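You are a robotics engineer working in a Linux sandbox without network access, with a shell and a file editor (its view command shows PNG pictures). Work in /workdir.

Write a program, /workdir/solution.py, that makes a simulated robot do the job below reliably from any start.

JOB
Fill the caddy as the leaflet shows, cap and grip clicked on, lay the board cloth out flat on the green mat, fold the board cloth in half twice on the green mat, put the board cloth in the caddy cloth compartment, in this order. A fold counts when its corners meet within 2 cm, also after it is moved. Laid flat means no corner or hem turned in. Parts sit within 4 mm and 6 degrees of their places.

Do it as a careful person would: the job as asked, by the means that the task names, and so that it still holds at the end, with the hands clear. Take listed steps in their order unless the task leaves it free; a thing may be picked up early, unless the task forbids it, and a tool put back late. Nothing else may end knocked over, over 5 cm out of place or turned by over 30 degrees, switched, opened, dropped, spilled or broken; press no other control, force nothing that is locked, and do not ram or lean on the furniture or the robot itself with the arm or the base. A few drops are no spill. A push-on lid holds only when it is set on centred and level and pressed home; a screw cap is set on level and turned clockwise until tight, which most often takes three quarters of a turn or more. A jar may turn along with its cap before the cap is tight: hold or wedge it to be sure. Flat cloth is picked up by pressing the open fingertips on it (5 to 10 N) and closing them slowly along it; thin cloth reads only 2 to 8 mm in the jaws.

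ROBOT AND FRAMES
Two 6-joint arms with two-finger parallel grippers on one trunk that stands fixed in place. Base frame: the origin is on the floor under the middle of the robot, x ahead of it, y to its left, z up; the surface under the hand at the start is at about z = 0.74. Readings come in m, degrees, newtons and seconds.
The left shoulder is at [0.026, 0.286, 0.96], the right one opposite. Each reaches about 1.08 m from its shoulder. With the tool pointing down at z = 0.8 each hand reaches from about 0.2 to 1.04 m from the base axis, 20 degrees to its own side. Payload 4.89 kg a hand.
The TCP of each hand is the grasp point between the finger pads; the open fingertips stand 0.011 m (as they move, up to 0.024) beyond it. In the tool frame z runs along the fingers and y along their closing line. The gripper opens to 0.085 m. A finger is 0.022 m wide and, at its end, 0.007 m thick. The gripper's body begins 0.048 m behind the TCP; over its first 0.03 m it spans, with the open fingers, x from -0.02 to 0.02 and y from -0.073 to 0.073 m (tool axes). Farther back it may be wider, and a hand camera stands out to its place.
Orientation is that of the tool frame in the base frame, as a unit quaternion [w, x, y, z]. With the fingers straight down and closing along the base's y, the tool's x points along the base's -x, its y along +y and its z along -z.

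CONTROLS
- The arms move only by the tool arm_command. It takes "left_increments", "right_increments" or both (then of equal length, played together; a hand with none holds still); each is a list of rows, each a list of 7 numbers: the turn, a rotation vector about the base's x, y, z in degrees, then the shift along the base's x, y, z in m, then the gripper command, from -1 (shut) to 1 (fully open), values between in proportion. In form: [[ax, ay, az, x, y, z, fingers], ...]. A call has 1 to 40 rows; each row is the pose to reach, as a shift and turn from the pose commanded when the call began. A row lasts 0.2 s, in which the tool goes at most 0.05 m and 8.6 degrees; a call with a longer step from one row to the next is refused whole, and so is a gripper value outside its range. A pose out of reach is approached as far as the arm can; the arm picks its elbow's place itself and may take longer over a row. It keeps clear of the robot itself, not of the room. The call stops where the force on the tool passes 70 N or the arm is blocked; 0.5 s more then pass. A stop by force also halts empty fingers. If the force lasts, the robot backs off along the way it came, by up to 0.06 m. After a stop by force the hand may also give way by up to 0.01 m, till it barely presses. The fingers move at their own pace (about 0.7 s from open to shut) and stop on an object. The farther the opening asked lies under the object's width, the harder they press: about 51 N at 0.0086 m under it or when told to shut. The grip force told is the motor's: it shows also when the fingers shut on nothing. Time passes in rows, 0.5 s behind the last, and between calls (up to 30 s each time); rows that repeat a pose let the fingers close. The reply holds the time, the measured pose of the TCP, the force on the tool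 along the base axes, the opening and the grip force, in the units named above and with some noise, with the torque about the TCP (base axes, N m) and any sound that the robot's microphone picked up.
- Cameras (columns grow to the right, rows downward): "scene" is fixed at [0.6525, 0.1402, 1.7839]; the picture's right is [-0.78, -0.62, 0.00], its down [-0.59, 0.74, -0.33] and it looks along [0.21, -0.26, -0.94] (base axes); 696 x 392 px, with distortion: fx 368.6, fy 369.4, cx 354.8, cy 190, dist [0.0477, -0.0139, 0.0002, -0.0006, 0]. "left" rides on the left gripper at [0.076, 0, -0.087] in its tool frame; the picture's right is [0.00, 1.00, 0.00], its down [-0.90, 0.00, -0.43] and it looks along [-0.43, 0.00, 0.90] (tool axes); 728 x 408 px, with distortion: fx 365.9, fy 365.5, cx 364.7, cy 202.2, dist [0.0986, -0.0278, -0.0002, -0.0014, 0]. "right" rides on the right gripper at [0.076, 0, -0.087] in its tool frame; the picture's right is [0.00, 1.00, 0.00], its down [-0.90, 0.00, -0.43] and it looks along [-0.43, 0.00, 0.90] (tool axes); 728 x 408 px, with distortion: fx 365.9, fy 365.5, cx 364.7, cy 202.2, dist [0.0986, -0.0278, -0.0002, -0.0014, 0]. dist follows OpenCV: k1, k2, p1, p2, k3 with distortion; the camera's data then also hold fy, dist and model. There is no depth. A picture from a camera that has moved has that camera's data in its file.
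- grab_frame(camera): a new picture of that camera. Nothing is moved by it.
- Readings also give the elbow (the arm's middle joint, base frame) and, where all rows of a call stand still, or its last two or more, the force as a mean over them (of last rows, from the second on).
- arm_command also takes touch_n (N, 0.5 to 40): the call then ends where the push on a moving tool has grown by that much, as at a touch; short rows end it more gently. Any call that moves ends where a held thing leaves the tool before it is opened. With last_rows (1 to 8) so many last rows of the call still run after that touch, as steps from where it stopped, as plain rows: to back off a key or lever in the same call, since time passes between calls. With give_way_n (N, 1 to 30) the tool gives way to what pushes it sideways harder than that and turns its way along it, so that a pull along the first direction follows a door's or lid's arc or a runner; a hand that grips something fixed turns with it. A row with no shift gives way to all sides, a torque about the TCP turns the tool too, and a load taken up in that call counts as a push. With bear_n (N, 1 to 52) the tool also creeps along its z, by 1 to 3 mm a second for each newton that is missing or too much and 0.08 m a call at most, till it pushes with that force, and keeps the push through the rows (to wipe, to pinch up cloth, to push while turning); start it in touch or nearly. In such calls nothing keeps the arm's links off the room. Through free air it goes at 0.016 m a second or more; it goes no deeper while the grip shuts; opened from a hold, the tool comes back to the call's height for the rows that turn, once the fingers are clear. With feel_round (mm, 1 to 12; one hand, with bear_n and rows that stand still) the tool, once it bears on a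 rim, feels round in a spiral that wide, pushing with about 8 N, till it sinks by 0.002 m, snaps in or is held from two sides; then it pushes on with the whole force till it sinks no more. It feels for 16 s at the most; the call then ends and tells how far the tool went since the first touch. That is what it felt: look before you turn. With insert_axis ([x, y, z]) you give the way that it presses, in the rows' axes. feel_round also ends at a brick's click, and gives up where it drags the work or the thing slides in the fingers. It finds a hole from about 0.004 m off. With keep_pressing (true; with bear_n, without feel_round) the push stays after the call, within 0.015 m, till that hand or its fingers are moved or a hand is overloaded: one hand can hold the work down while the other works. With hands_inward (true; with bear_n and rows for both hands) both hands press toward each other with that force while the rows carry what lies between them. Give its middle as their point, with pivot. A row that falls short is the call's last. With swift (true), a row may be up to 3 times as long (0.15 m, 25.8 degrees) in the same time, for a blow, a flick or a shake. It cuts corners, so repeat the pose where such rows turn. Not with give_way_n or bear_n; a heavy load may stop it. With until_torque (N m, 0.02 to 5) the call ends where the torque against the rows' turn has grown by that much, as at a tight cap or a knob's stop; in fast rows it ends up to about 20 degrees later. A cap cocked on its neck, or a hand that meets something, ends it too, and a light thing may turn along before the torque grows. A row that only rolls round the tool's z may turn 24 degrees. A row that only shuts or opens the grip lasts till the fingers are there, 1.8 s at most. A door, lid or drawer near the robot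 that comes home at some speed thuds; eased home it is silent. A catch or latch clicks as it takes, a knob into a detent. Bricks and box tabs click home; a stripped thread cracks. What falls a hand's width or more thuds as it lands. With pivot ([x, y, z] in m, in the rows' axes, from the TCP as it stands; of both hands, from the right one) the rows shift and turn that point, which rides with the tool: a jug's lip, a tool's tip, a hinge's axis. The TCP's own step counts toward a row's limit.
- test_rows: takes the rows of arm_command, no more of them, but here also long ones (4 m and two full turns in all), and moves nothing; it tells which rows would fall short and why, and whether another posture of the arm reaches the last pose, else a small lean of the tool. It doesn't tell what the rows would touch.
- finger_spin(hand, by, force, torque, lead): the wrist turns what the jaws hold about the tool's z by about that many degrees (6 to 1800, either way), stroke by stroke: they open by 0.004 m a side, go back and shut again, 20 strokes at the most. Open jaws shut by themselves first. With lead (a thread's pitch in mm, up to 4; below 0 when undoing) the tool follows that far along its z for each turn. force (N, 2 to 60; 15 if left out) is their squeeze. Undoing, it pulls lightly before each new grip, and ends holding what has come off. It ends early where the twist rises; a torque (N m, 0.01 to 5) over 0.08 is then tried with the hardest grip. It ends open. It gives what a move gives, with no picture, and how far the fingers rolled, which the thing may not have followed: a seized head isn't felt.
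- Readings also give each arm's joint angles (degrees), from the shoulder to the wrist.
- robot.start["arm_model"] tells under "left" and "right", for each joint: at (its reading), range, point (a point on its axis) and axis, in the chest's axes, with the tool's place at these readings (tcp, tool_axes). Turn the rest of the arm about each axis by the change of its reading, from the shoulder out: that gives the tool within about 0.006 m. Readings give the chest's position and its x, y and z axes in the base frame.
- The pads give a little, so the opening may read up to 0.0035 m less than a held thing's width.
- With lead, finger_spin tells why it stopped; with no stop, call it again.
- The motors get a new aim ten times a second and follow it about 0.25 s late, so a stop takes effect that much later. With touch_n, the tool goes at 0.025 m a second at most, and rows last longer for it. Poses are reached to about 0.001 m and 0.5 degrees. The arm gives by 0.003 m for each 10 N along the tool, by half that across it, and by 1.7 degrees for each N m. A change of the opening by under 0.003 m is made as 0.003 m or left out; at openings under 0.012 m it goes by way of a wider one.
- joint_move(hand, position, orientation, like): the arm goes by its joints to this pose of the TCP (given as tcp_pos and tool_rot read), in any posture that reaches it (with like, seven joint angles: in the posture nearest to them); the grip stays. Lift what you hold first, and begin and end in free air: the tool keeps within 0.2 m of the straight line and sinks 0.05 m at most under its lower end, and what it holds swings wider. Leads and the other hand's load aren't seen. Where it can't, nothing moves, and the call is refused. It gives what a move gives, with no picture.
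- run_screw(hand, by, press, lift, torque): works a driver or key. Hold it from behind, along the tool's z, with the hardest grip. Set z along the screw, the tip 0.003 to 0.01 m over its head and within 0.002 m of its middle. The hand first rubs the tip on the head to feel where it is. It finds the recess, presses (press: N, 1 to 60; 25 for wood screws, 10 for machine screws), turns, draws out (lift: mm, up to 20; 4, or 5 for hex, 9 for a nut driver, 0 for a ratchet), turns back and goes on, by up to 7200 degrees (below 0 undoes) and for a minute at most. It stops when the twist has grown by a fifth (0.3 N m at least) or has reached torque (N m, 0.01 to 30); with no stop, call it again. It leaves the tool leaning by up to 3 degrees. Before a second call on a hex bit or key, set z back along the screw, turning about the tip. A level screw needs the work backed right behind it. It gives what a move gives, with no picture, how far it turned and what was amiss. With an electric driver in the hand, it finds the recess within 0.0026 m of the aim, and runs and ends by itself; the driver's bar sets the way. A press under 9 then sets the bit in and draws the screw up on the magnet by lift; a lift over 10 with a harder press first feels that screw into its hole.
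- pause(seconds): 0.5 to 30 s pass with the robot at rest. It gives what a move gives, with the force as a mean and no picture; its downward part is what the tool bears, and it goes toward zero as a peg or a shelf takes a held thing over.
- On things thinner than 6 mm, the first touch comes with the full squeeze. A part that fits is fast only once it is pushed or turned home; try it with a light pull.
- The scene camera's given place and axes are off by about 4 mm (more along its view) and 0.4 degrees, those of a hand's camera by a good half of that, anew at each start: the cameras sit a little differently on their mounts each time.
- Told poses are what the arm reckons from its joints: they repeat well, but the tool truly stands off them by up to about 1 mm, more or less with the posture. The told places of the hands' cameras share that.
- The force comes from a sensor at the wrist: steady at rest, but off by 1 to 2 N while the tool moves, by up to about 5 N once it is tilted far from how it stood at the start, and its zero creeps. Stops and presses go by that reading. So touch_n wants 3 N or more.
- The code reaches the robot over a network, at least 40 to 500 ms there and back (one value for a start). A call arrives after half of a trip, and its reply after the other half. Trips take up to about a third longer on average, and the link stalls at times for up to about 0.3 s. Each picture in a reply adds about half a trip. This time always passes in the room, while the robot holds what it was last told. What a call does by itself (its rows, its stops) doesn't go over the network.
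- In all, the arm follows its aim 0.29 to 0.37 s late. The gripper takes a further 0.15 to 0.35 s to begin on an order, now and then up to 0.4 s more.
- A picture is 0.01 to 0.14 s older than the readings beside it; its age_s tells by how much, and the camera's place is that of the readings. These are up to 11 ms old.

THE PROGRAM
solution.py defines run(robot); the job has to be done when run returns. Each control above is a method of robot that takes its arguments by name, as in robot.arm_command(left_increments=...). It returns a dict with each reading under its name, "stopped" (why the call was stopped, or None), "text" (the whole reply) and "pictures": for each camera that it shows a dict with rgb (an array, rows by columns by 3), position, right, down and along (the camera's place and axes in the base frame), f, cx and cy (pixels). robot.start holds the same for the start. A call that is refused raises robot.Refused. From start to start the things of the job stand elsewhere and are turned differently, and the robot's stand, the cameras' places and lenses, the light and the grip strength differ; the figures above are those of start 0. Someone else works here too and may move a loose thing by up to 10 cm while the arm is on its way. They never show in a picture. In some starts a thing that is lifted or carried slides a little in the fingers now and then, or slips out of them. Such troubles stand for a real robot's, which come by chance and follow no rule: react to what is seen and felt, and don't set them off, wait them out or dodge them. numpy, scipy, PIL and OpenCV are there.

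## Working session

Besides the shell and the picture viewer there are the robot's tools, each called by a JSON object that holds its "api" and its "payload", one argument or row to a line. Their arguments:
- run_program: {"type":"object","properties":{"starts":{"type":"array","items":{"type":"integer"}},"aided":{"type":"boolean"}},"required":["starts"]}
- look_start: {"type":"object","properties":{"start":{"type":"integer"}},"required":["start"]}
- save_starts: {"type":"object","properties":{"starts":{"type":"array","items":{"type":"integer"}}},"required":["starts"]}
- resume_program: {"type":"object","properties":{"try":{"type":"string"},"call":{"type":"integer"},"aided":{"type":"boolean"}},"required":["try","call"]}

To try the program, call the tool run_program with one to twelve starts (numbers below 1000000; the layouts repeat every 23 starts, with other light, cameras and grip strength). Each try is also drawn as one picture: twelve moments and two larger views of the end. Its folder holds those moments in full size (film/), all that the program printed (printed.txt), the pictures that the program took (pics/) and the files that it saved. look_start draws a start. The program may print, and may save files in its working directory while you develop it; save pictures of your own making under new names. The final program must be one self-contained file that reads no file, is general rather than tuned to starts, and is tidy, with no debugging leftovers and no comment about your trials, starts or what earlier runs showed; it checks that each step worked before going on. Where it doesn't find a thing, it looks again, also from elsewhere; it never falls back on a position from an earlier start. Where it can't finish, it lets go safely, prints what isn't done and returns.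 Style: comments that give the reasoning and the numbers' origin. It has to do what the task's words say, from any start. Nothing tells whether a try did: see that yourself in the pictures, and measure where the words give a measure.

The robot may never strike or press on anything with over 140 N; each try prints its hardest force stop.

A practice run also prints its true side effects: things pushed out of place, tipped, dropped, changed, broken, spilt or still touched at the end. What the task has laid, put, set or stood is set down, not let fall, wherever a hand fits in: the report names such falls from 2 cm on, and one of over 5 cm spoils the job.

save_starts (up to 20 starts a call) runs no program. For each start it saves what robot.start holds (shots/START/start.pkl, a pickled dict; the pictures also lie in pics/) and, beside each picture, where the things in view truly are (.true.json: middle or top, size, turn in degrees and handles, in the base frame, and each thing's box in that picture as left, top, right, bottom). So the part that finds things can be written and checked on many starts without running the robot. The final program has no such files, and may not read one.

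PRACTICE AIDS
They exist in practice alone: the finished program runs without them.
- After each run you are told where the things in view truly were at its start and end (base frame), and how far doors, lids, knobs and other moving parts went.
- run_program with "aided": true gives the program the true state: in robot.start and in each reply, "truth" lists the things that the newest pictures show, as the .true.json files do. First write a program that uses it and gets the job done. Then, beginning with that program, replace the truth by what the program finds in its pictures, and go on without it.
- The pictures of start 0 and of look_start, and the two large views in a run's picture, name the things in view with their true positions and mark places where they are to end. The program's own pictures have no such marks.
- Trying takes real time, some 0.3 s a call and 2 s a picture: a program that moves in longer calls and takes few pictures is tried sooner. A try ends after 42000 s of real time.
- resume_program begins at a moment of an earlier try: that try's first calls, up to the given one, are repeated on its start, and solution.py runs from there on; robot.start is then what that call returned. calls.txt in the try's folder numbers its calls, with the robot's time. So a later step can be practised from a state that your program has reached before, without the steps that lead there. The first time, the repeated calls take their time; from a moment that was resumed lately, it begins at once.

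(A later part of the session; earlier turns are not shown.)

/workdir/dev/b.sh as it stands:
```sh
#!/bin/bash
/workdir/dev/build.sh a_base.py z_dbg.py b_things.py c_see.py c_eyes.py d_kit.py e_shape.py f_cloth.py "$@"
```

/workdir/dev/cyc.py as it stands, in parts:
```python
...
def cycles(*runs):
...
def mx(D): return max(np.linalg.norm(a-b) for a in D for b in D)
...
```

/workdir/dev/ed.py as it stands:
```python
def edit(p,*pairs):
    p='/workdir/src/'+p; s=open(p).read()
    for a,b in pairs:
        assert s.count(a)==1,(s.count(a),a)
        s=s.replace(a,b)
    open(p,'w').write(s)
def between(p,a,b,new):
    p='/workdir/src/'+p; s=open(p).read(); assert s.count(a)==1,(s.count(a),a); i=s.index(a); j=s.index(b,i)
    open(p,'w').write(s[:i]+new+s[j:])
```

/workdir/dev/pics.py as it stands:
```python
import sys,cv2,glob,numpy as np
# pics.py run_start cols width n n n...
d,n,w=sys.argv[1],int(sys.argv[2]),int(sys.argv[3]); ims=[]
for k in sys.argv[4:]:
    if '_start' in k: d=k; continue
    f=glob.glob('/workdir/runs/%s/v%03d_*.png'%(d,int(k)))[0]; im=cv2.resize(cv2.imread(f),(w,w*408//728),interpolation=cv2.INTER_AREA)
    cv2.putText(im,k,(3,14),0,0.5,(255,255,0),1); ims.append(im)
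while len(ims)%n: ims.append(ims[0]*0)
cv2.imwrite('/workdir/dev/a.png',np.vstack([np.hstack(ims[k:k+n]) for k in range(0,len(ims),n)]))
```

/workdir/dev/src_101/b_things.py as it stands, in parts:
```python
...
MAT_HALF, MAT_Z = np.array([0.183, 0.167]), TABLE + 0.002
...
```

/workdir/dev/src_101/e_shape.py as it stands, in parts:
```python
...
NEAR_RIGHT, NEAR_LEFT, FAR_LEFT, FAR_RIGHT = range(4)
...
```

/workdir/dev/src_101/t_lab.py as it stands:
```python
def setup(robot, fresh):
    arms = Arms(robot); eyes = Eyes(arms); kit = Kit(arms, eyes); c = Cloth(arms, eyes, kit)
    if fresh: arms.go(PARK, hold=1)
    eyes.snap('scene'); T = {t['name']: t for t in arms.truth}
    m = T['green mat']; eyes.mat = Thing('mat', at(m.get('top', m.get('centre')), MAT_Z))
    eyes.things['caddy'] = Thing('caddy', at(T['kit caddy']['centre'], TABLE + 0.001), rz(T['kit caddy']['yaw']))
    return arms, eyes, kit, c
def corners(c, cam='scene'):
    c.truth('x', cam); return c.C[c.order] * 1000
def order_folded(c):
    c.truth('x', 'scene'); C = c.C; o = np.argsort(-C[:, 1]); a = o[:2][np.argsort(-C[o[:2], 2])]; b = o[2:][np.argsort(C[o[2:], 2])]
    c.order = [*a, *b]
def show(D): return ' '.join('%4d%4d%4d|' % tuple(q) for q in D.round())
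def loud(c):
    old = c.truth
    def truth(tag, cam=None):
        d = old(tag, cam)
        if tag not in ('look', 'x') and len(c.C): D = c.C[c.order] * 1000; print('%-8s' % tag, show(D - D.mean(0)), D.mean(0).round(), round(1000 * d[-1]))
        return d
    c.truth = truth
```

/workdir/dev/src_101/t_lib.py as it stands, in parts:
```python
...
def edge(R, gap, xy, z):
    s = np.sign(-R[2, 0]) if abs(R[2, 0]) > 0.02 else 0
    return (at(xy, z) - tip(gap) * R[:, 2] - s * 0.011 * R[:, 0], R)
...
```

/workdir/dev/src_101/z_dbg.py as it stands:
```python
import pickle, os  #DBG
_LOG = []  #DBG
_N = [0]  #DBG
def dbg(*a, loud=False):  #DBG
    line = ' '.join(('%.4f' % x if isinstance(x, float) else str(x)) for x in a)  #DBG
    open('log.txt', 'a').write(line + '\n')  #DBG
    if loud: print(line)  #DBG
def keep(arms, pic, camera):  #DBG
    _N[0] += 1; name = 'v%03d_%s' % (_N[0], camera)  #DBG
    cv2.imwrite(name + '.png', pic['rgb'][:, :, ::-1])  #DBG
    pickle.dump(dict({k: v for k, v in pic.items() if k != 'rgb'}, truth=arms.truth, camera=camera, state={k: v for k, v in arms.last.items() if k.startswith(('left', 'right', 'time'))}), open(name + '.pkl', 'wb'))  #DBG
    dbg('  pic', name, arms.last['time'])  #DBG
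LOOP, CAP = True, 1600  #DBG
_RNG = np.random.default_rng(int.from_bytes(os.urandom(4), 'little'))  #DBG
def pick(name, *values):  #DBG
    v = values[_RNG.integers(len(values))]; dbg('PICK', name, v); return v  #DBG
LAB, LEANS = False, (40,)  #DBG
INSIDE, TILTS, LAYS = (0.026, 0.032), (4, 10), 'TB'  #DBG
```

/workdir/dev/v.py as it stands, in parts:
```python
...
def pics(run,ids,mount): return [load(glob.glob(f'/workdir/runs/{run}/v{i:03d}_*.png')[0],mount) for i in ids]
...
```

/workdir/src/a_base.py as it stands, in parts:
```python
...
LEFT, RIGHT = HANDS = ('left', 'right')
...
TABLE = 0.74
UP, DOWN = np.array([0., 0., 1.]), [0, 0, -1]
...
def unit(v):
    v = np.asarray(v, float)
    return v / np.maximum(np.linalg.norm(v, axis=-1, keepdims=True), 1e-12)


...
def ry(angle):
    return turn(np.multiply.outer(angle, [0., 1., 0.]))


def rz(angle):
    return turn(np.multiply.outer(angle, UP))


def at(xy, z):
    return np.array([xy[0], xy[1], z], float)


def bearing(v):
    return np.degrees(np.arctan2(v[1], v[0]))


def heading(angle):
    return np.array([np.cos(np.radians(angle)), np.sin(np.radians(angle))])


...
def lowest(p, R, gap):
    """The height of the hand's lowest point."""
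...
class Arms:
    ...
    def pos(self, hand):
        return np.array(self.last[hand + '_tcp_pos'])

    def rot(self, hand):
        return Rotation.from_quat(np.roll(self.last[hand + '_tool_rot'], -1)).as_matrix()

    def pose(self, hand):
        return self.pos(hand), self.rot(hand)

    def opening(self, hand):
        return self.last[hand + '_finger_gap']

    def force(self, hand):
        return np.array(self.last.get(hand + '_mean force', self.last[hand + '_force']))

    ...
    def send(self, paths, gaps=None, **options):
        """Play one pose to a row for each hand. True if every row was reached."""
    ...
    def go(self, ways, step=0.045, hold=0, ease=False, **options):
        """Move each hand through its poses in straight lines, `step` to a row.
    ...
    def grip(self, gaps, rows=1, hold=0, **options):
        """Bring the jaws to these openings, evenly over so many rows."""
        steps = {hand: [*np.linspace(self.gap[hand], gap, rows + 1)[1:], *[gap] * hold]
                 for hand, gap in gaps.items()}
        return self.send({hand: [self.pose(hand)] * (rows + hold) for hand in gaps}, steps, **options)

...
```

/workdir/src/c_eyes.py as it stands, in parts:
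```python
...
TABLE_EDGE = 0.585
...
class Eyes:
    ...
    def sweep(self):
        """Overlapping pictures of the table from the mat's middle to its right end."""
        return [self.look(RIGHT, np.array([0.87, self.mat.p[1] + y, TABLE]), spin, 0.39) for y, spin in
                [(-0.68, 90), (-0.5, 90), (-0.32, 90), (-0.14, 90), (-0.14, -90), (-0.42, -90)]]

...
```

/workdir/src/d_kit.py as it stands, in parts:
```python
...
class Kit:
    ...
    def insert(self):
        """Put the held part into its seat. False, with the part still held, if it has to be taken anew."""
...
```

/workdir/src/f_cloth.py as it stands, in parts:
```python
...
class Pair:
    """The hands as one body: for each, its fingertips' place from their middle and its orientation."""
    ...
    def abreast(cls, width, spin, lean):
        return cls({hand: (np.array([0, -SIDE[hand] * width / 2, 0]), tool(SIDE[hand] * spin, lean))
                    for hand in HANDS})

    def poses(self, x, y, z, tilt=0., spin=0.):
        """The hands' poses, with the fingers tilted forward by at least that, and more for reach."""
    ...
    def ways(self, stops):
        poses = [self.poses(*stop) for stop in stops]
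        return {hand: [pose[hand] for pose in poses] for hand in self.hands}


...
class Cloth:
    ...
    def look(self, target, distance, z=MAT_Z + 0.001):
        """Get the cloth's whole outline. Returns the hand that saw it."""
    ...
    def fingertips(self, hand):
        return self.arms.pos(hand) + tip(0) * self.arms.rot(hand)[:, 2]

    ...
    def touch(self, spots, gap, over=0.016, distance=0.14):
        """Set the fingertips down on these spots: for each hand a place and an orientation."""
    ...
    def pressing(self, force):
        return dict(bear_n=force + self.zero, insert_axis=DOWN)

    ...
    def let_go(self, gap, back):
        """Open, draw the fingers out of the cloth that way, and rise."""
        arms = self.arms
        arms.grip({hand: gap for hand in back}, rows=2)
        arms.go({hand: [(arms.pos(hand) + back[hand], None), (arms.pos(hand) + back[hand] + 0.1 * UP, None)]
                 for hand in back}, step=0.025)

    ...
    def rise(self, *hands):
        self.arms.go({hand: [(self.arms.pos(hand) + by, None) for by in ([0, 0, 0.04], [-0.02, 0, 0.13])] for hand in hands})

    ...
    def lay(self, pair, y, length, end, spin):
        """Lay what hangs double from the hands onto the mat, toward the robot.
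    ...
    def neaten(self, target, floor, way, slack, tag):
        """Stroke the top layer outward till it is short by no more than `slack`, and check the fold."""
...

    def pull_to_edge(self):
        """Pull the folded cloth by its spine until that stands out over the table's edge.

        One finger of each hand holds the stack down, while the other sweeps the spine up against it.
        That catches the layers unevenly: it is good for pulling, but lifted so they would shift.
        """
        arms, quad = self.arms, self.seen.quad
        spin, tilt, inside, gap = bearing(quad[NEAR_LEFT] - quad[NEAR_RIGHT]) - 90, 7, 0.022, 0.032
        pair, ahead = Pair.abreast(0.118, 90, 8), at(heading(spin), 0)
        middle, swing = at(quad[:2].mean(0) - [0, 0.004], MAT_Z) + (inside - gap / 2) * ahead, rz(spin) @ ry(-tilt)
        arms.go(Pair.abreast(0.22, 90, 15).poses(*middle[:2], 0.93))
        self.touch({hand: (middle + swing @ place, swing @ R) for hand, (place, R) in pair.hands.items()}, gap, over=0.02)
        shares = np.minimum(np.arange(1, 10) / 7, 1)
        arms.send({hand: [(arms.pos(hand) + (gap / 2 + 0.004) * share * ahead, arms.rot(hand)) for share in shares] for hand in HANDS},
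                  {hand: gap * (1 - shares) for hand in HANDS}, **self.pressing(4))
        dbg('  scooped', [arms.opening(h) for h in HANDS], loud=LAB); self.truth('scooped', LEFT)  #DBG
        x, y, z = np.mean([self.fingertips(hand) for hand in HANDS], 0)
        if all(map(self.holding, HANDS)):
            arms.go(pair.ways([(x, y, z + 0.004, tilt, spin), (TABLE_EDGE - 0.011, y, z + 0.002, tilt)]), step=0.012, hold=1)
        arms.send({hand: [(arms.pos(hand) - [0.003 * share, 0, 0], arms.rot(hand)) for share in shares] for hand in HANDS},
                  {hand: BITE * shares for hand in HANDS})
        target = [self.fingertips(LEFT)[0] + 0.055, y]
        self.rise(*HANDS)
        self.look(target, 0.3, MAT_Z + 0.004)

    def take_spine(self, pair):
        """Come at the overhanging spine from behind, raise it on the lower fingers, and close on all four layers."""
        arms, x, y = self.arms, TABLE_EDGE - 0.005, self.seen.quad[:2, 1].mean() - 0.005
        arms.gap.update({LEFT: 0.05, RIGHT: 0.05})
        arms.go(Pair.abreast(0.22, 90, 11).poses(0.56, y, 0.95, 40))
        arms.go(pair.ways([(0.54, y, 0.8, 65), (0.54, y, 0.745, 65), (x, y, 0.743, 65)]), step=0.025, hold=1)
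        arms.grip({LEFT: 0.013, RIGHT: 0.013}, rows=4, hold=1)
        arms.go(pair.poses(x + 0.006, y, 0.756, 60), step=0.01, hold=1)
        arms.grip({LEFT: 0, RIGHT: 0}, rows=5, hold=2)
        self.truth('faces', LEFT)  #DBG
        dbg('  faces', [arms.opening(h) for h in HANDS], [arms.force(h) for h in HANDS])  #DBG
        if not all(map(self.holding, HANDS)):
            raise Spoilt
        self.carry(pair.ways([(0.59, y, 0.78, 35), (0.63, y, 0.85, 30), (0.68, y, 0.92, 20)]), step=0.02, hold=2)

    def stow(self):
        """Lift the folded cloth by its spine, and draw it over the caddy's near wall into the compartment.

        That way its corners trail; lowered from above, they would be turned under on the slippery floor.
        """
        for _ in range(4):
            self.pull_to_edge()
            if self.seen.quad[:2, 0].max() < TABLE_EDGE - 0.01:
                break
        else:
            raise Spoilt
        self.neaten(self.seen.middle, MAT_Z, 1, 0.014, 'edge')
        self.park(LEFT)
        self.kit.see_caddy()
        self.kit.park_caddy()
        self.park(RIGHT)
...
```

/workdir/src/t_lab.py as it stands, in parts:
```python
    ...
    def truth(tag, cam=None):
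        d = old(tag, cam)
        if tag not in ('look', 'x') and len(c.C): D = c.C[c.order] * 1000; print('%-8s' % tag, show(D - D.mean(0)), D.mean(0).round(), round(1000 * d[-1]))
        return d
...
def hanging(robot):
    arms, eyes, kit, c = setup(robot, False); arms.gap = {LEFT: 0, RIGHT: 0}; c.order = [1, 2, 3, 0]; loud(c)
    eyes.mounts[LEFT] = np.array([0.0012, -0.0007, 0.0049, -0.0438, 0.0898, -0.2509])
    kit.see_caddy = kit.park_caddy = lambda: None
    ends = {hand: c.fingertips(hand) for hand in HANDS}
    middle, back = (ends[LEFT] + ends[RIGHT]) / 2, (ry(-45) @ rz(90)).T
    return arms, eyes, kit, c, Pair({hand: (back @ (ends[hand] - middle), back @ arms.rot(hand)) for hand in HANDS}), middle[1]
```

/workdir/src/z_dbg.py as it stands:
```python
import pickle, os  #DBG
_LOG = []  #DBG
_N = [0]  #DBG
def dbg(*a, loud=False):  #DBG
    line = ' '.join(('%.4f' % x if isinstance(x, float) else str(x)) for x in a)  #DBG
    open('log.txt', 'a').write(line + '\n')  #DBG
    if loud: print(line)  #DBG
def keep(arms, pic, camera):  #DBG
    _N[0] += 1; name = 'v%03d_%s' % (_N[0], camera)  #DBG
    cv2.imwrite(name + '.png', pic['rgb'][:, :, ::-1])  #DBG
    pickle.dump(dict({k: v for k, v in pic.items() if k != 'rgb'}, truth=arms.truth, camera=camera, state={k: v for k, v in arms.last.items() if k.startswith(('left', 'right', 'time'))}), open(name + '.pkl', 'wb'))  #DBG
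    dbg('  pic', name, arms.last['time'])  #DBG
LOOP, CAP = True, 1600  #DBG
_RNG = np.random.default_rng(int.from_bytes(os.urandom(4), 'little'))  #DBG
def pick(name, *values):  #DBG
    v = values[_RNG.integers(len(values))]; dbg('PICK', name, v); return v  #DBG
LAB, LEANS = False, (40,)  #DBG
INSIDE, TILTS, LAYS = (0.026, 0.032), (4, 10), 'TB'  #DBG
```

View /workdir/dev/a.png

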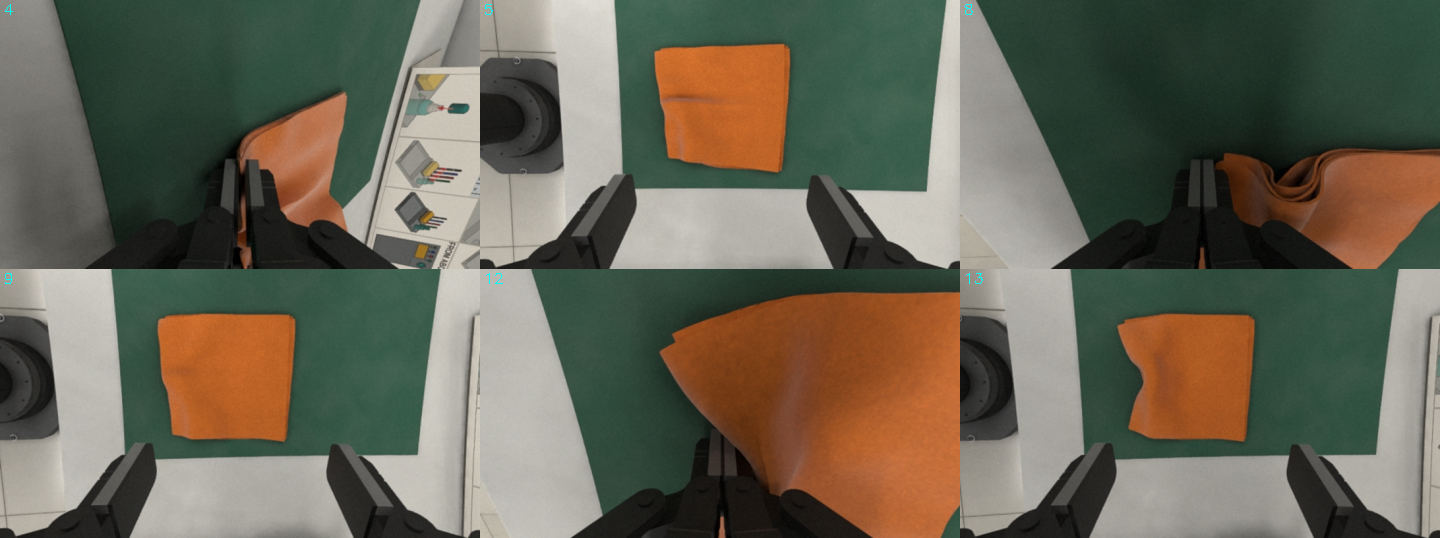

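```bash
cd /workdir; cat > /tmp/e.py <<'E'
import sys; sys.path.insert(0,'/workdir/dev')
from ed import *
between('f_cloth.py', "    def pull_to_edge(self):", "    def take_spine(self, pair):", '''    def sweep(self, gap, by, **options):
        """Bring the jaws of both hands to this opening while the hands move that far."""
        arms, shares = self.arms, np.minimum(np.arange(1, 13) / 10, 1)
        arms.send({hand: [(arms.pos(hand) + share * by, arms.rot(hand)) for share in shares] for hand in HANDS},
                  {hand: arms.gap[hand] + shares * (gap - arms.gap[hand]) for hand in HANDS}, **options)

    def pull_to_edge(self):
        """Pull the folded cloth until its spine stands out over the table's edge.

        A pinch from above takes only the top layer. So the near fingers push against the spine:
        then all four layers rise in one ruck, on which the jaws close.
        """
        arms, quad = self.arms, self.seen.quad
        spin, tilt, gap = bearing(quad[NEAR_LEFT] - quad[NEAR_RIGHT]) - 90, 8, pick('gap', *GAPS)
        pair, ahead = Pair.abreast(0.11, 90, 9), at(heading(spin), 0)
        middle, swing = at(quad[:2].mean(0), MAT_Z) + (gap / 2 - 0.008) * ahead, rz(spin) @ ry(-tilt)
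        arms.go(Pair.abreast(0.22, 90, 15).poses(*middle[:2], 0.93))
        self.touch({hand: (middle + swing @ place, swing @ R) for hand, (place, R) in pair.hands.items()}, gap, over=0.02)
        self.sweep(0, gap / 2 * ahead, **self.pressing(3))
        dbg('  scooped', [arms.opening(h) for h in HANDS], self.zero, loud=LAB); self.truth('scooped', LEFT)  #DBG
        x, y, z = np.mean([self.fingertips(hand) for hand in HANDS], 0)
        if min(map(arms.opening, HANDS)) > 0.001:
            arms.go(pair.ways([(x, y, z + 0.004, tilt, spin), (TABLE_EDGE + gap - 0.035, y, z + 0.002, tilt)]), step=0.012, hold=1)
        self.truth('pulled', LEFT)  #DBG
        self.sweep(gap, np.array([0.012 - gap / 2, 0, 0.006]))
        target = [self.fingertips(LEFT)[0] + 0.05, y]
        self.rise(*HANDS)
        self.look(target, 0.3, MAT_Z + 0.004)

''')
edit('z_dbg.py',("INSIDE, TILTS, LAYS = (0.026, 0.032), (4, 10), 'TB'  #DBG","GAPS = (0.045, 0.055)  #DBG"))
E
python3 /tmp/e.py
cat > src/t_x.py <<'E'
LAB, GAPS = True, (0.055,)
def run(robot):
    arms, eyes, kit, c, pair, y = hanging(robot)
    c.lay(pair, y, 0.135, 0.715, 90)
    c.let_go(0.025, {hand: 0.04 * unit([-1, 0, 1]) for hand in HANDS})
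    c.neaten([0.77, y], MAT_Z, 1, 0.014, 'FOLD2')
    c.stow()
E
dev/b.sh t_lab.py t_x.py
```

```text
2429 ../solution.py
```

{"api": "resume_program", "payload": {
  "try": "101_start158",
  "call": 290,
  "aided": true
}}

```text
start 158: the program ran to its end; ended at 744 s after 71 calls; force stops 1, the hardest at 74 N; side effects: none; picture: runs/110_start158/film.png
truly, at the start (base frame, m): kit caddy middle [0.876, -0.032, 0.76], turned -152.0 degrees; kit pen middle [0.945, -0.428, 0.812], turned -90.0 degrees; kit pen middle [0.945, -0.336, 0.812], turned -90.0 degrees; kit pen middle [0.945, -0.474, 0.812], turned -90.0 degrees; kit pen middle [0.945, -0.382, 0.812], turned -90.0 degrees; cleaner bottle middle [1.022, -0.536, 0.798], turned -98.0 degrees; eraser pad middle [0.681, -0.345, 0.751], turned 91.0 degrees; spray cap middle [0.875, -0.475, 0.755], turned 24.0 degrees; eraser grip middle [0.797, -0.384, 0.751], turned 154.0 degrees; board cloth middle [0.835, 0.378, 0.76], its own corners [[0.767, 0.287, 0.741], [0.861, 0.357, 0.741], [0.846, 0.514, 0.741], [0.879, 0.317, 0.75]], 21% lying open; green mat top [0.835, 0.108, 0.742], turned -90.0 degrees; caddy cloth compartment top [0.852, 0.015, 0.747], turned -152.0 degrees
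truly, at the end (base frame, m): kit caddy middle [0.754, -0.293, 0.758], turned -90.0 degrees; kit pen middle [0.888, -0.21, 0.812], turned 23.0 degrees; kit pen middle [0.888, -0.246, 0.812], turned 42.0 degrees; kit pen middle [0.888, -0.282, 0.812], turned -1.0 degrees; kit pen middle [0.889, -0.318, 0.812], turned -7.0 degrees; cleaner bottle middle [0.859, -0.366, 0.803], turned -7.0 degrees; eraser pad middle [0.836, -0.258, 0.782], turned 90.0 degrees; spray cap middle [0.859, -0.366, 0.851], turned 108.0 degrees; eraser grip middle [0.836, -0.258, 0.797], turned -90.0 degrees; board cloth middle [0.715, -0.285, 0.748], its own corners [[0.67, -0.203, 0.745], [0.644, -0.214, 0.749], [0.647, -0.209, 0.746], [0.648, -0.213, 0.745]], 27% lying open; green mat top [0.835, 0.108, 0.742], turned -90.0 degrees; caddy cloth compartment top [0.702, -0.294, 0.744], turned -90.0 degrees
turned    -12  -3   0|   -4   3  -4|   -2  -3  -4|   18   4   8| [982. 106. 774.] 31
laid       -5  -2  -3|    3   1  -1|    5  -1   1|   -3   3   3| [845. 112. 746.] 11
FOLD2      -5  -2  -3|    3   1  -1|    4  -1   1|   -3   3   3| [846. 112. 746.] 10
FOLD2 600 est 16 [-8  2  2] [156 152] true 10
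  scooped [0.0041, 0.0064] 0.8300
scooped    -7  -1  -3|    3   0  -1|    5  -2   1|   -2   3   3| [848. 111. 746.] 13
pulled      3  -2  -3|    4  -2  -1|    3  -4   2|   -9   8   2| [721. 100. 746.] 17
  scooped [0.0351, 0.0241] 1.1600
scooped     4  -2  -3|    4  -2  -1|    2  -2   2|  -10   6   2| [692. 108. 746.] 17
pulled      4  -5  -3|    4  -2  -2|    3  -2   2|  -10   8   2| [677. 118. 746.] 20
edge       -4   0  -3|    4  -3  -2|    3  -2   1|   -4   5   3| [695. 111. 746.] 12
edge 673 est 19 [-7  2  4] [140 152] true 12
faces      -4  -1  -2|    5  -3  -2|    4  -2   2|   -4   5   4| [696. 112. 746.] 13
over       -9  -4  -6|   -3   0  -6|   -2  -3  -4|   13   8  15| [ 640. -217.  810.] 33
dragged   -10  -6   2|   -5   1   0|   -4  -3  -1|   18   7  -1| [ 650. -211.  746.] 31
STOWED     -8  -4   3|   -5   1   0|   -4  -3  -1|   18   7  -1| [ 652. -210.  746.] 29
STOWED 744 est 24 [ 3 -4  3] [153 157] true 29
```

```bash
cd /workdir; cat > dev/tags.sh <<'E'
#!/bin/bash
# tags.sh run tag tag ...
r=$1; shift; n=""
for t in "$@"; do n="$n $(awk -v t="TRUE $t " '/^  pic/{p=$2} index($0,t)==1{print substr(p,2,3)+0}' /workdir/runs/$r/log.txt | tr '\n' ' ')"; done
echo $n; python3 /workdir/dev/pics.py $r 3 480 $n
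E
chmod +x dev/tags.sh; grep "seen area" runs/110_start158/log.txt | cut -c1-150; python3 dev/pics.py 110_start158 3 480 7 8 9 13 15 16
```

```text
  seen area 0.0223 quad [[0.705, -0.04], [0.694, 0.105], [0.851, 0.114], [0.853, -0.034]] sides [145 157 148 148] missing [4 5 5 1]
  seen area 0.0206 quad [[0.574, -0.033], [0.582, 0.109], [0.727, 0.105], [0.708, -0.048]] sides [143 145 154 135] missing [ 2  3 11  2]
  seen area 0.0201 quad [[0.566, -0.033], [0.561, 0.107], [0.7, 0.115], [0.702, -0.038]] sides [140 140 152 137] missing [0 3 8 4]
  seen area 0.0201 quad [[0.565, -0.033], [0.56, 0.107], [0.699, 0.114], [0.701, -0.038]] sides [140 140 153 137] missing [0 3 8 4]
  seen area 0.0226 quad [[0.633, -0.359], [0.644, -0.206], [0.796, -0.221], [0.781, -0.367]] sides [154 152 147 148] missing [1 7 1 1]
```

View /workdir/dev/a.png

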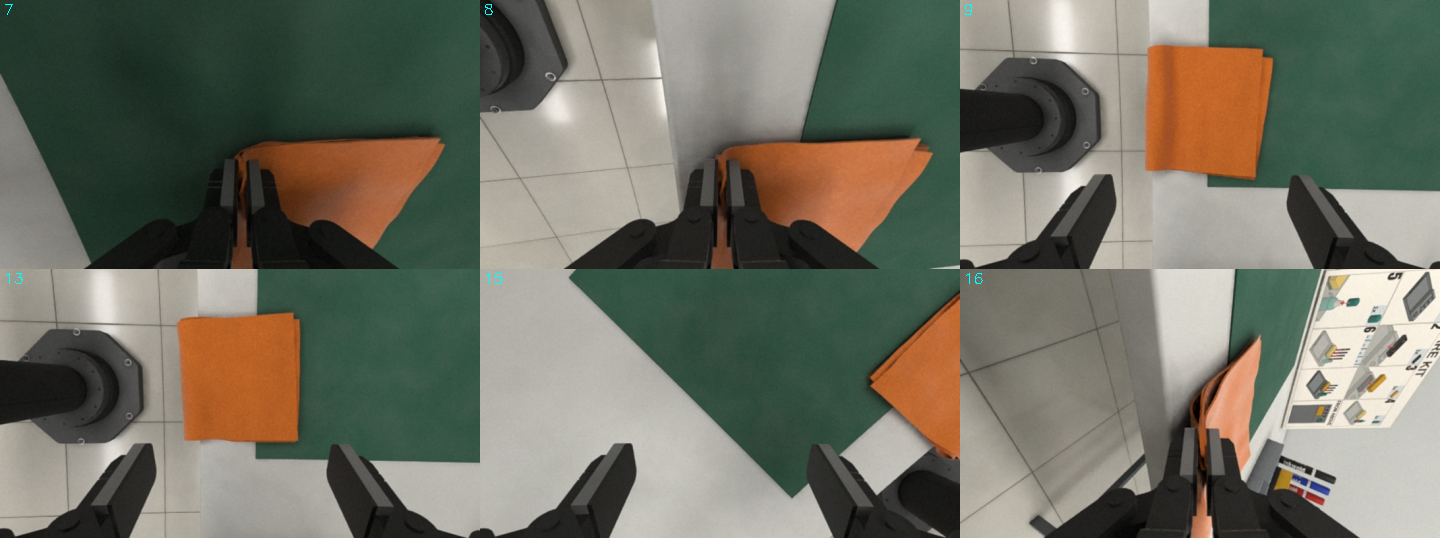

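```bash
cd /workdir; cat > dev/st.py <<'E'
import sys; sys.path.insert(0,'/workdir/dev')
from cyc import *
def sh(D,ax,sg):
    m=D[1:3].mean(0); return '%3d %3d (y %3d %3d)'%(*(round(sg*(D[k,ax]-m[ax])) for k in (0,3)),*(round(D[k,1]-m[1]) for k in (0,3)))
for c in cycles(*sys.argv[1:]):
    if 'FOLD2' not in c or 'edge' not in c: continue
    print(c['id'][4:],*c['P'].values(),'F2',sh(c['FOLD2'],0,1)[:7],c.get('g_scooped'),'E',sh(c['edge'],0,1),c.get('g_faces'),'O',sh(c['over'],2,-1)[:7] if 'over' in c else '','S',(sh(c['STOWED'],0,-1),round(mx(c['STOWED'])),c.get('est_STOWED')) if 'STOWED' in c else '')
E
python3 dev/st.py 100 101 | grep "S (" | tr -d "',"
```

```text
143 0.013 F2  -7  -3 [4.4 4.8] E -22  -5 (y   6   6) [2.7 3.2] O -10  -9 S ( -3 -13 (y   2  10) 19 (22 [2 -5 7] [155 154]))
143 0.013 F2 -24  -2 [2.0 3.6] E -12 -12 (y   0   8) [3.2 3.2] O -18 -20 S (-14 -20 (y   5  12) 26 (25 [-14 -7 2] [163 154]))
131 F2 -13  -4 [2.4 4.1] E -17  -8 (y   1   1) [3.2 3.6] O -18 -12 S (-14 -14 (y   4  10) 20 (26 [-12 -8 4] [162 156]))
136 F2  -6  -6 [2.1 3.1] E -16 -11 (y  -4  -2) [3.6 3.1] O -12 -16 S (-18 -13 (y   6   2) 20 (21 [-19 6 3] [160 155]))
147 F2  -6  -3 [3.6 4.4] E -12  -8 (y  -4   7) [3.6 3.2] O -13 -11 S ( -8 -12 (y   0   8) 20 (17 [-9 -8 14] [155 153]))
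151 F2  -8  -4 [3.6 4.3] E -14 -12 (y   0   6) [3.2 3.6] O -18 -16 S (-13 -14 (y   4  10) 23 (19 [-18 -8 6] [158 153]))
155 F2  -9  -8 [3.1 2.3] E -13  -5 (y   0   0) [4.4 2.9] O -10  -8 S ( -4  -8 (y   4  -2) 10 (11 [2 2 3] [149 152]))
157 F2 -15  -1 [2.0 4.1] E -15  -6 (y  10   8) [2.7 3.7] O -14 -12 S (-10 -12 (y   8  10) 18 (28 [-8 1 7] [162 154]))
158 F2 -19 -13 [2.9 3.2] E -14 -15 (y  12  13) [3.2 3.2] O -14 -15 S (-12 -14 (y   9   9) 18 (20 [-12 1 3] [161 152]))
158 F2  -6  -6 [3.2 4.9] E   0  -2 (y  -2  -6) [4.3 3.2] O   0 -10 S (  3  -3 (y  -5   6) 17 (21 [2 -12 5] [153 155]))
163 F2 -10  -5 [2.9 2.0] E -12  -2 (y   7   0) [3.5 3.5] O -10  -8 S (-12 -10 (y  12   0) 20 (26 [-10 2 3] [158 159]))
164 F2  -8  -4 [2.7 5.3] E -13  -8 (y   4  12) [3.4 3.0] O -10 -16 S ( -4 -14 (y   2   8) 17 (16 [-7 -5 4] [154 154]))
```

```bash
cd /workdir; cat > /tmp/e.py <<'E'
import sys; sys.path.insert(0,'/workdir/dev')
from ed import *
between('f_cloth.py', "    def sweep(self, gap, by, **options):", "        arms.grip({LEFT: 0.013, RIGHT: 0.013}", '''    def sweep(self, gap, by, rows):
        """Bring the jaws of both hands to this opening while the hands move that far."""
        arms, shares = self.arms, np.minimum(np.arange(1, rows + 3) / rows, 1)
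        arms.send({hand: [(arms.pos(hand) + share * by, arms.rot(hand)) for share in shares] for hand in HANDS},
                  {hand: arms.gap[hand] + shares * (gap - arms.gap[hand]) for hand in HANDS})

    def pull_to_edge(self):
        """Pull the folded cloth until its spine stands out over the table's edge.

        A pinch from above takes only the top layer. So the near fingers push against the spine:
        then all four layers rise in one ruck, on which the jaws close.
        """
        arms, quad = self.arms, self.seen.quad
        spin, tilt, gap = bearing(quad[NEAR_LEFT] - quad[NEAR_RIGHT]) - 90, 9, pick('gap', *GAPS)
        pair, ahead = Pair.abreast(0.11, 90, 9), at(heading(spin), 0)
        middle, swing = at(quad[:2].mean(0), MAT_Z) + (gap / 2 - 0.008) * ahead, rz(spin) @ ry(-tilt)
        arms.go(Pair.abreast(0.22, 90, 15).poses(*middle[:2], 0.93))
        self.touch({hand: (middle + swing @ place, swing @ R) for hand, (place, R) in pair.hands.items()}, gap, over=0.02)
        # A near finger may have come down beyond the table's edge.
        arms.go({hand: (arms.pos(hand) + max(TABLE - lowest(*arms.pose(hand), gap), 0) * UP, None) for hand in HANDS})
        dbg('  low', [lowest(*arms.pose(h), gap) for h in HANDS], loud=LAB)  #DBG
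        self.sweep(0, gap / 2 * ahead + 0.002 * UP, 9)
        dbg('  scooped', [arms.opening(h) for h in HANDS], [arms.force(h) for h in HANDS], loud=LAB); self.truth('scooped', LEFT)  #DBG
        x, y, z = np.mean([self.fingertips(hand) for hand in HANDS], 0)
        if min(map(arms.opening, HANDS)) > 0.001:
            end = TABLE_EDGE + gap - 0.032
            arms.go(pair.ways([(x, y, z + 0.004, tilt, spin), (end, y, z + 0.004, tilt), (end, y, z + 0.02, 25)]), step=0.012, hold=1)
        self.truth('pulled', LEFT)  #DBG
        self.sweep(gap, np.array([0.008 - gap / 2, 0, 0.01]), 3)    # let go in the air, the ruck springs open
        target = [self.fingertips(LEFT)[0] + 0.05, y]
        self.rise(*HANDS)
        self.look(target, 0.3, MAT_Z + 0.004)

    def take_spine(self, pair):
        """Come at the overhanging spine from behind, raise it on the lower fingers, and close on all four layers."""
        arms, x, y = self.arms, TABLE_EDGE - 0.005, self.seen.quad[:2, 1].mean() - 0.005
        x = min(x, self.seen.quad[:2, 0].max() + 0.008)
        arms.gap.update({LEFT: 0.05, RIGHT: 0.05})
        arms.go(Pair.abreast(0.22, 90, 11).poses(0.56, y, 0.95, 40))
        arms.go(pair.ways([(0.54, y, 0.8, 65), (0.54, y, 0.745, 65), (x, y, 0.743, 65)]), step=0.025, hold=1)
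''')
E
python3 /tmp/e.py; sed -i 's/(0.055,)/(0.046,)/' src/t_x.py; dev/b.sh t_lab.py t_x.py
```

```text
2434 ../solution.py
```

{"api": "resume_program", "payload": {
  "try": "101_start158",
  "call": 290,
  "aided": true
}}

```text
start 158: the program crashed; ended at 717 s after 72 calls; force stops 0; side effects: none; picture: runs/111_start158/film.png
truly, at the start (base frame, m): kit caddy middle [0.876, -0.032, 0.76], turned -152.0 degrees; kit pen middle [0.945, -0.428, 0.812], turned -90.0 degrees; kit pen middle [0.945, -0.336, 0.812], turned -90.0 degrees; kit pen middle [0.945, -0.474, 0.812], turned -90.0 degrees; kit pen middle [0.945, -0.382, 0.812], turned -90.0 degrees; cleaner bottle middle [1.022, -0.536, 0.798], turned -98.0 degrees; eraser pad middle [0.681, -0.345, 0.751], turned 91.0 degrees; spray cap middle [0.875, -0.475, 0.755], turned 24.0 degrees; eraser grip middle [0.797, -0.384, 0.751], turned 154.0 degrees; board cloth middle [0.835, 0.378, 0.76], its own corners [[0.767, 0.287, 0.741], [0.861, 0.357, 0.741], [0.846, 0.514, 0.741], [0.879, 0.317, 0.75]], 21% lying open; green mat top [0.835, 0.108, 0.742], turned -90.0 degrees; caddy cloth compartment top [0.852, 0.015, 0.747], turned -152.0 degrees
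truly, at the end (base frame, m): kit caddy middle [0.754, -0.293, 0.758], turned -90.0 degrees; kit pen middle [0.887, -0.21, 0.812], turned 23.0 degrees; kit pen middle [0.888, -0.246, 0.812], turned 42.0 degrees; kit pen middle [0.888, -0.282, 0.812], turned -1.0 degrees; kit pen middle [0.889, -0.318, 0.812], turned -7.0 degrees; cleaner bottle middle [0.859, -0.366, 0.803], turned -7.0 degrees; eraser pad middle [0.836, -0.258, 0.782], turned 90.0 degrees; spray cap middle [0.859, -0.366, 0.851], turned 108.0 degrees; eraser grip middle [0.836, -0.258, 0.797], turned -90.0 degrees; board cloth middle [0.645, 0.04, 0.747], its own corners [[0.677, 0.129, 0.743], [0.717, 0.107, 0.743], [0.727, 0.108, 0.745], [0.725, 0.092, 0.747]], 28% lying open; green mat top [0.835, 0.108, 0.742], turned -90.0 degrees; caddy cloth compartment top [0.702, -0.294, 0.744], turned -90.0 degrees
turned    -12  -3   0|   -4   3  -4|   -2  -3  -4|   18   4   8| [982. 106. 774.] 31
laid       -4  -2  -3|    3   1  -1|    5  -1   1|   -3   3   3| [845. 112. 746.] 10
FOLD2      -5  -2  -3|    3   1  -1|    4  -1   1|   -3   3   2| [846. 112. 746.] 10
FOLD2 600 est 17 [-8  2  1] [157 152] true 10
  low [np.float64(0.7416711114797171), np.float64(0.7407425898709517)]
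  scooped [0.0035, 0.0104] [array([-2.87, -0.6 ,  6.73]), array([-2.07,  2.63,  1.92])]
scooped    -5  -3  -3|    6  -1  -1|    7  -3   2|   -7   6   2| [848. 114. 746.] 17
pulled      2  -3  -3|    6   0  -1|    4  -5   2|  -12   7   3| [716. 110. 746.] 21
  low [np.float64(0.7394562474058058), np.float64(0.7395319859165319)]
  scooped [0.0049, 0.0041] [array([-1.45, -1.12,  4.12]), array([-1.2 ,  1.62,  0.97])]
scooped     3  -8  -2|   15  -5   0|   13  -9   3|  -30  22   0| [716. 115. 745.] 53
pulled      7  -9  -2|   18  -5   0|   15 -10   2|  -40  24   2| [712. 116. 746.] 65
  low [np.float64(0.7395366367823397), np.float64(0.7398475010792025)]
  scooped [0.0023, 0.0035] [array([-0.52,  0.39,  1.25]), array([-1.09,  1.47,  7.84])]
scooped     2  -6  -2|   14  -4   0|   13 -12   3|  -29  24  -2| [717. 114. 745.] 56
pulled      6  -6  -2|   16  -4   0|   14 -14   2|  -34  24  -2| [712. 112. 744.] 61
  low [np.float64(0.7398755571493854), np.float64(0.739449645029147)]
  scooped [0.0023, 0.0087] [array([-0.53,  0.62,  0.46]), array([-1.68,  0.72,  2.2 ])]
scooped     3  -1  -4|   13   0  -2|   11 -16   2|  -28  17   5| [714. 108. 747.] 51
pulled      5  -2  -2|   15  -1   0|   13 -17   3|  -32  19  -2| [712. 109. 745.] 58
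Traceback (most recent call last):
  File "solution.py", line 2432, in run
    c.stow()
    ~~~~~~^^
  File "solution.py", line 2355, in stow
    raise Spoilt
<run_path>.Spoilt
```

```bash
cd /workdir; grep "seen area" runs/111_start158/log.txt | cut -c1-150; dev/tags.sh 111_start158 scooped pulled edge faces dragged STOWED
```

```text
  seen area 0.0223 quad [[0.706, -0.04], [0.694, 0.105], [0.852, 0.114], [0.854, -0.034]] sides [145 158 148 148] missing [4 5 5 2]
  seen area 0.0218 quad [[0.576, -0.034], [0.571, 0.108], [0.722, 0.116], [0.722, -0.038]] sides [142 151 154 146] missing [1 3 8 3]
  seen area 0.0226 quad [[0.579, -0.017], [0.577, 0.125], [0.712, 0.119], [0.733, -0.048]] sides [142 134 169 157] missing [ 4 16 11 18]
  seen area 0.0233 quad [[0.576, -0.033], [0.571, 0.127], [0.709, 0.115], [0.735, -0.04]] sides [159 138 157 160] missing [ 3 15  9 14]
  seen area 0.0233 quad [[0.576, -0.037], [0.57, 0.12], [0.711, 0.114], [0.735, -0.04]] sides [157 141 155 159] missing [ 4 15  8 11]
7 10 13 16 8 11 14 17
```

View /workdir/dev/a.png

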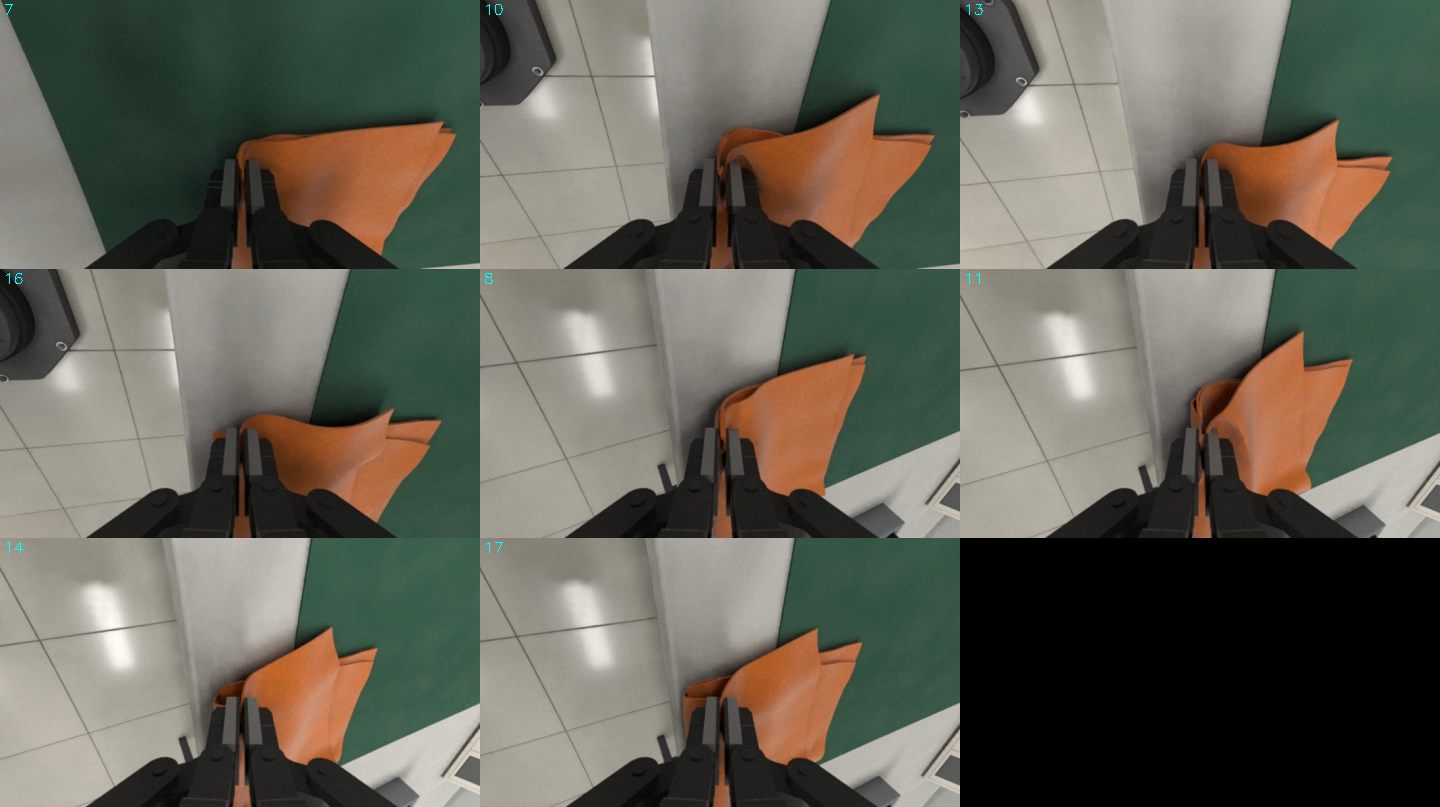

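```bash
cd /workdir; grep "TRUE look" runs/111_start158/log.txt | sed -n 2p | cut -c1-200; python3 - <<'E'
import sys; sys.path.insert(0,'/workdir/dev')
from ed import *
edit('f_cloth.py',("TABLE_EDGE + gap - 0.032","TABLE_EDGE + gap - 0.04"),(".max() < TABLE_EDGE - 0.01:",".max() < TABLE_EDGE - 0.005:"))
E
sed -i 's/(0.046,)/(0.06,)/' src/t_x.py; dev/b.sh t_lab.py t_x.py
```

```text
TRUE look 634 [[0.703, 0.118, 0.749], [0.718, 0.107, 0.743], [0.723, 0.11, 0.745], [0.721, 0.105, 0.748]] open 0.2700 top 0.7610 pairs [6, 6, 6, 20, 22, 22]
2434 ../solution.py
```

{"api": "resume_program", "payload": {
  "try": "101_start158",
  "call": 290,
  "aided": true
}}

```text
start 158: the program crashed; ended at 745 s after 70 calls; force stops 0; side effects: none; picture: runs/112_start158/film.png
truly, at the start (base frame, m): kit caddy middle [0.876, -0.032, 0.76], turned -152.0 degrees; kit pen middle [0.945, -0.428, 0.812], turned -90.0 degrees; kit pen middle [0.945, -0.336, 0.812], turned -90.0 degrees; kit pen middle [0.945, -0.474, 0.812], turned -90.0 degrees; kit pen middle [0.945, -0.382, 0.812], turned -90.0 degrees; cleaner bottle middle [1.022, -0.536, 0.798], turned -98.0 degrees; eraser pad middle [0.681, -0.345, 0.751], turned 91.0 degrees; spray cap middle [0.875, -0.475, 0.755], turned 24.0 degrees; eraser grip middle [0.797, -0.384, 0.751], turned 154.0 degrees; board cloth middle [0.835, 0.378, 0.76], its own corners [[0.767, 0.287, 0.741], [0.861, 0.357, 0.741], [0.846, 0.514, 0.741], [0.879, 0.317, 0.75]], 21% lying open; green mat top [0.835, 0.108, 0.742], turned -90.0 degrees; caddy cloth compartment top [0.852, 0.015, 0.747], turned -152.0 degrees
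truly, at the end (base frame, m): kit caddy middle [0.754, -0.293, 0.758], turned -90.0 degrees; kit pen middle [0.888, -0.21, 0.812], turned 23.0 degrees; kit pen middle [0.888, -0.246, 0.812], turned 42.0 degrees; kit pen middle [0.888, -0.282, 0.812], turned -1.0 degrees; kit pen middle [0.889, -0.318, 0.812], turned -7.0 degrees; cleaner bottle middle [0.859, -0.366, 0.803], turned -7.0 degrees; eraser pad middle [0.836, -0.258, 0.782], turned 90.0 degrees; spray cap middle [0.859, -0.366, 0.851], turned 108.0 degrees; eraser grip middle [0.836, -0.258, 0.797], turned -90.0 degrees; board cloth middle [0.709, -0.301, 0.748], its own corners [[0.644, -0.234, 0.745], [0.625, -0.241, 0.749], [0.622, -0.244, 0.746], [0.626, -0.252, 0.745]], 26% lying open; green mat top [0.835, 0.108, 0.742], turned -90.0 degrees; caddy cloth compartment top [0.702, -0.294, 0.744], turned -90.0 degrees
turned    -12  -3   0|   -4   3  -4|   -2  -3  -4|   18   4   8| [982. 106. 774.] 31
laid       -5  -2  -3|    3   1  -1|    5  -1   1|   -3   3   3| [845. 112. 746.] 11
FOLD2      -5  -2  -3|    3   1  -1|    4  -1   1|   -3   3   3| [846. 112. 746.] 10
FOLD2 600 est 16 [-7  2  2] [156 152] true 10
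  low [np.float64(0.7419849568012761), np.float64(0.7409032223488106)]
  scooped [0.0041, 0.0072] [array([-1.78,  0.12,  4.07]), array([-1.77,  2.06,  1.77])]
scooped    -7   0  -3|    4   0  -1|    6  -2   2|   -2   4   3| [854. 112. 746.] 14
pulled      4  -2  -3|    3  -1  -1|    3  -3   2|  -10   7   1| [717. 100. 746.] 17
edge        7  -4  -4|    3  -2   0|    1  -2   2|  -12   8   2| [714. 102. 746.] 23
edge 646 est 22 [-18   1   2] [150 156] true 23
edge        4  -3  -3|    2  -1   0|    0  -1   1|   -6   6   3| [716. 101. 746.] 15
edge 673 est 14 [-8  2  3] [145 153] true 15
faces       4  -4  -3|    2  -2   0|    0  -2   1|   -6   6   3| [716. 102. 746.] 16
over       -9  -3  -5|   -2  -4  -5|    0  -4  -3|   11  12  13| [ 642. -236.  791.] 31
dragged    -7   0   2|   -7  -1   0|   -2  -8  -1|   16   9  -1| [ 627. -244.  746.] 25
STOWED     -4   2   3|   -7  -1   0|   -3  -9  -1|   15   9  -1| [ 629. -243.  746.] 25
STOWED 745 est 25 [ 2 -7  2] [155 156] true 25
Traceback (most recent call last):
  File "solution.py", line 2432, in run
    c.stow()
    ~~~~~~^^
  File "solution.py", line 2376, in stow
    raise Spoilt
<run_path>.Spoilt
```

```bash
cd /workdir; grep "seen area" runs/112_start158/log.txt | cut -c1-150; dev/tags.sh 112_start158 scooped pulled edge faces dragged STOWED
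```

```text
  seen area 0.0223 quad [[0.705, -0.04], [0.694, 0.105], [0.851, 0.113], [0.853, -0.034]] sides [145 157 148 148] missing [3 5 5 2]
  seen area 0.0215 quad [[0.564, -0.031], [0.572, 0.112], [0.721, 0.107], [0.703, -0.048]] sides [143 149 156 141] missing [ 0  0 11  2]
  seen area 0.0215 quad [[0.564, -0.031], [0.572, 0.111], [0.721, 0.107], [0.704, -0.048]] sides [143 149 156 141] missing [ 0  0 11  2]
  seen area 0.0212 quad [[0.563, -0.032], [0.576, 0.112], [0.721, 0.105], [0.704, -0.048]] sides [144 145 154 141] missing [1 1 9 2]
  seen area 0.0225 quad [[0.646, -0.393], [0.622, -0.241], [0.776, -0.221], [0.789, -0.366]] sides [154 155 145 145] missing [1 4 1 0]
7 8 10 13 16 18 19
```

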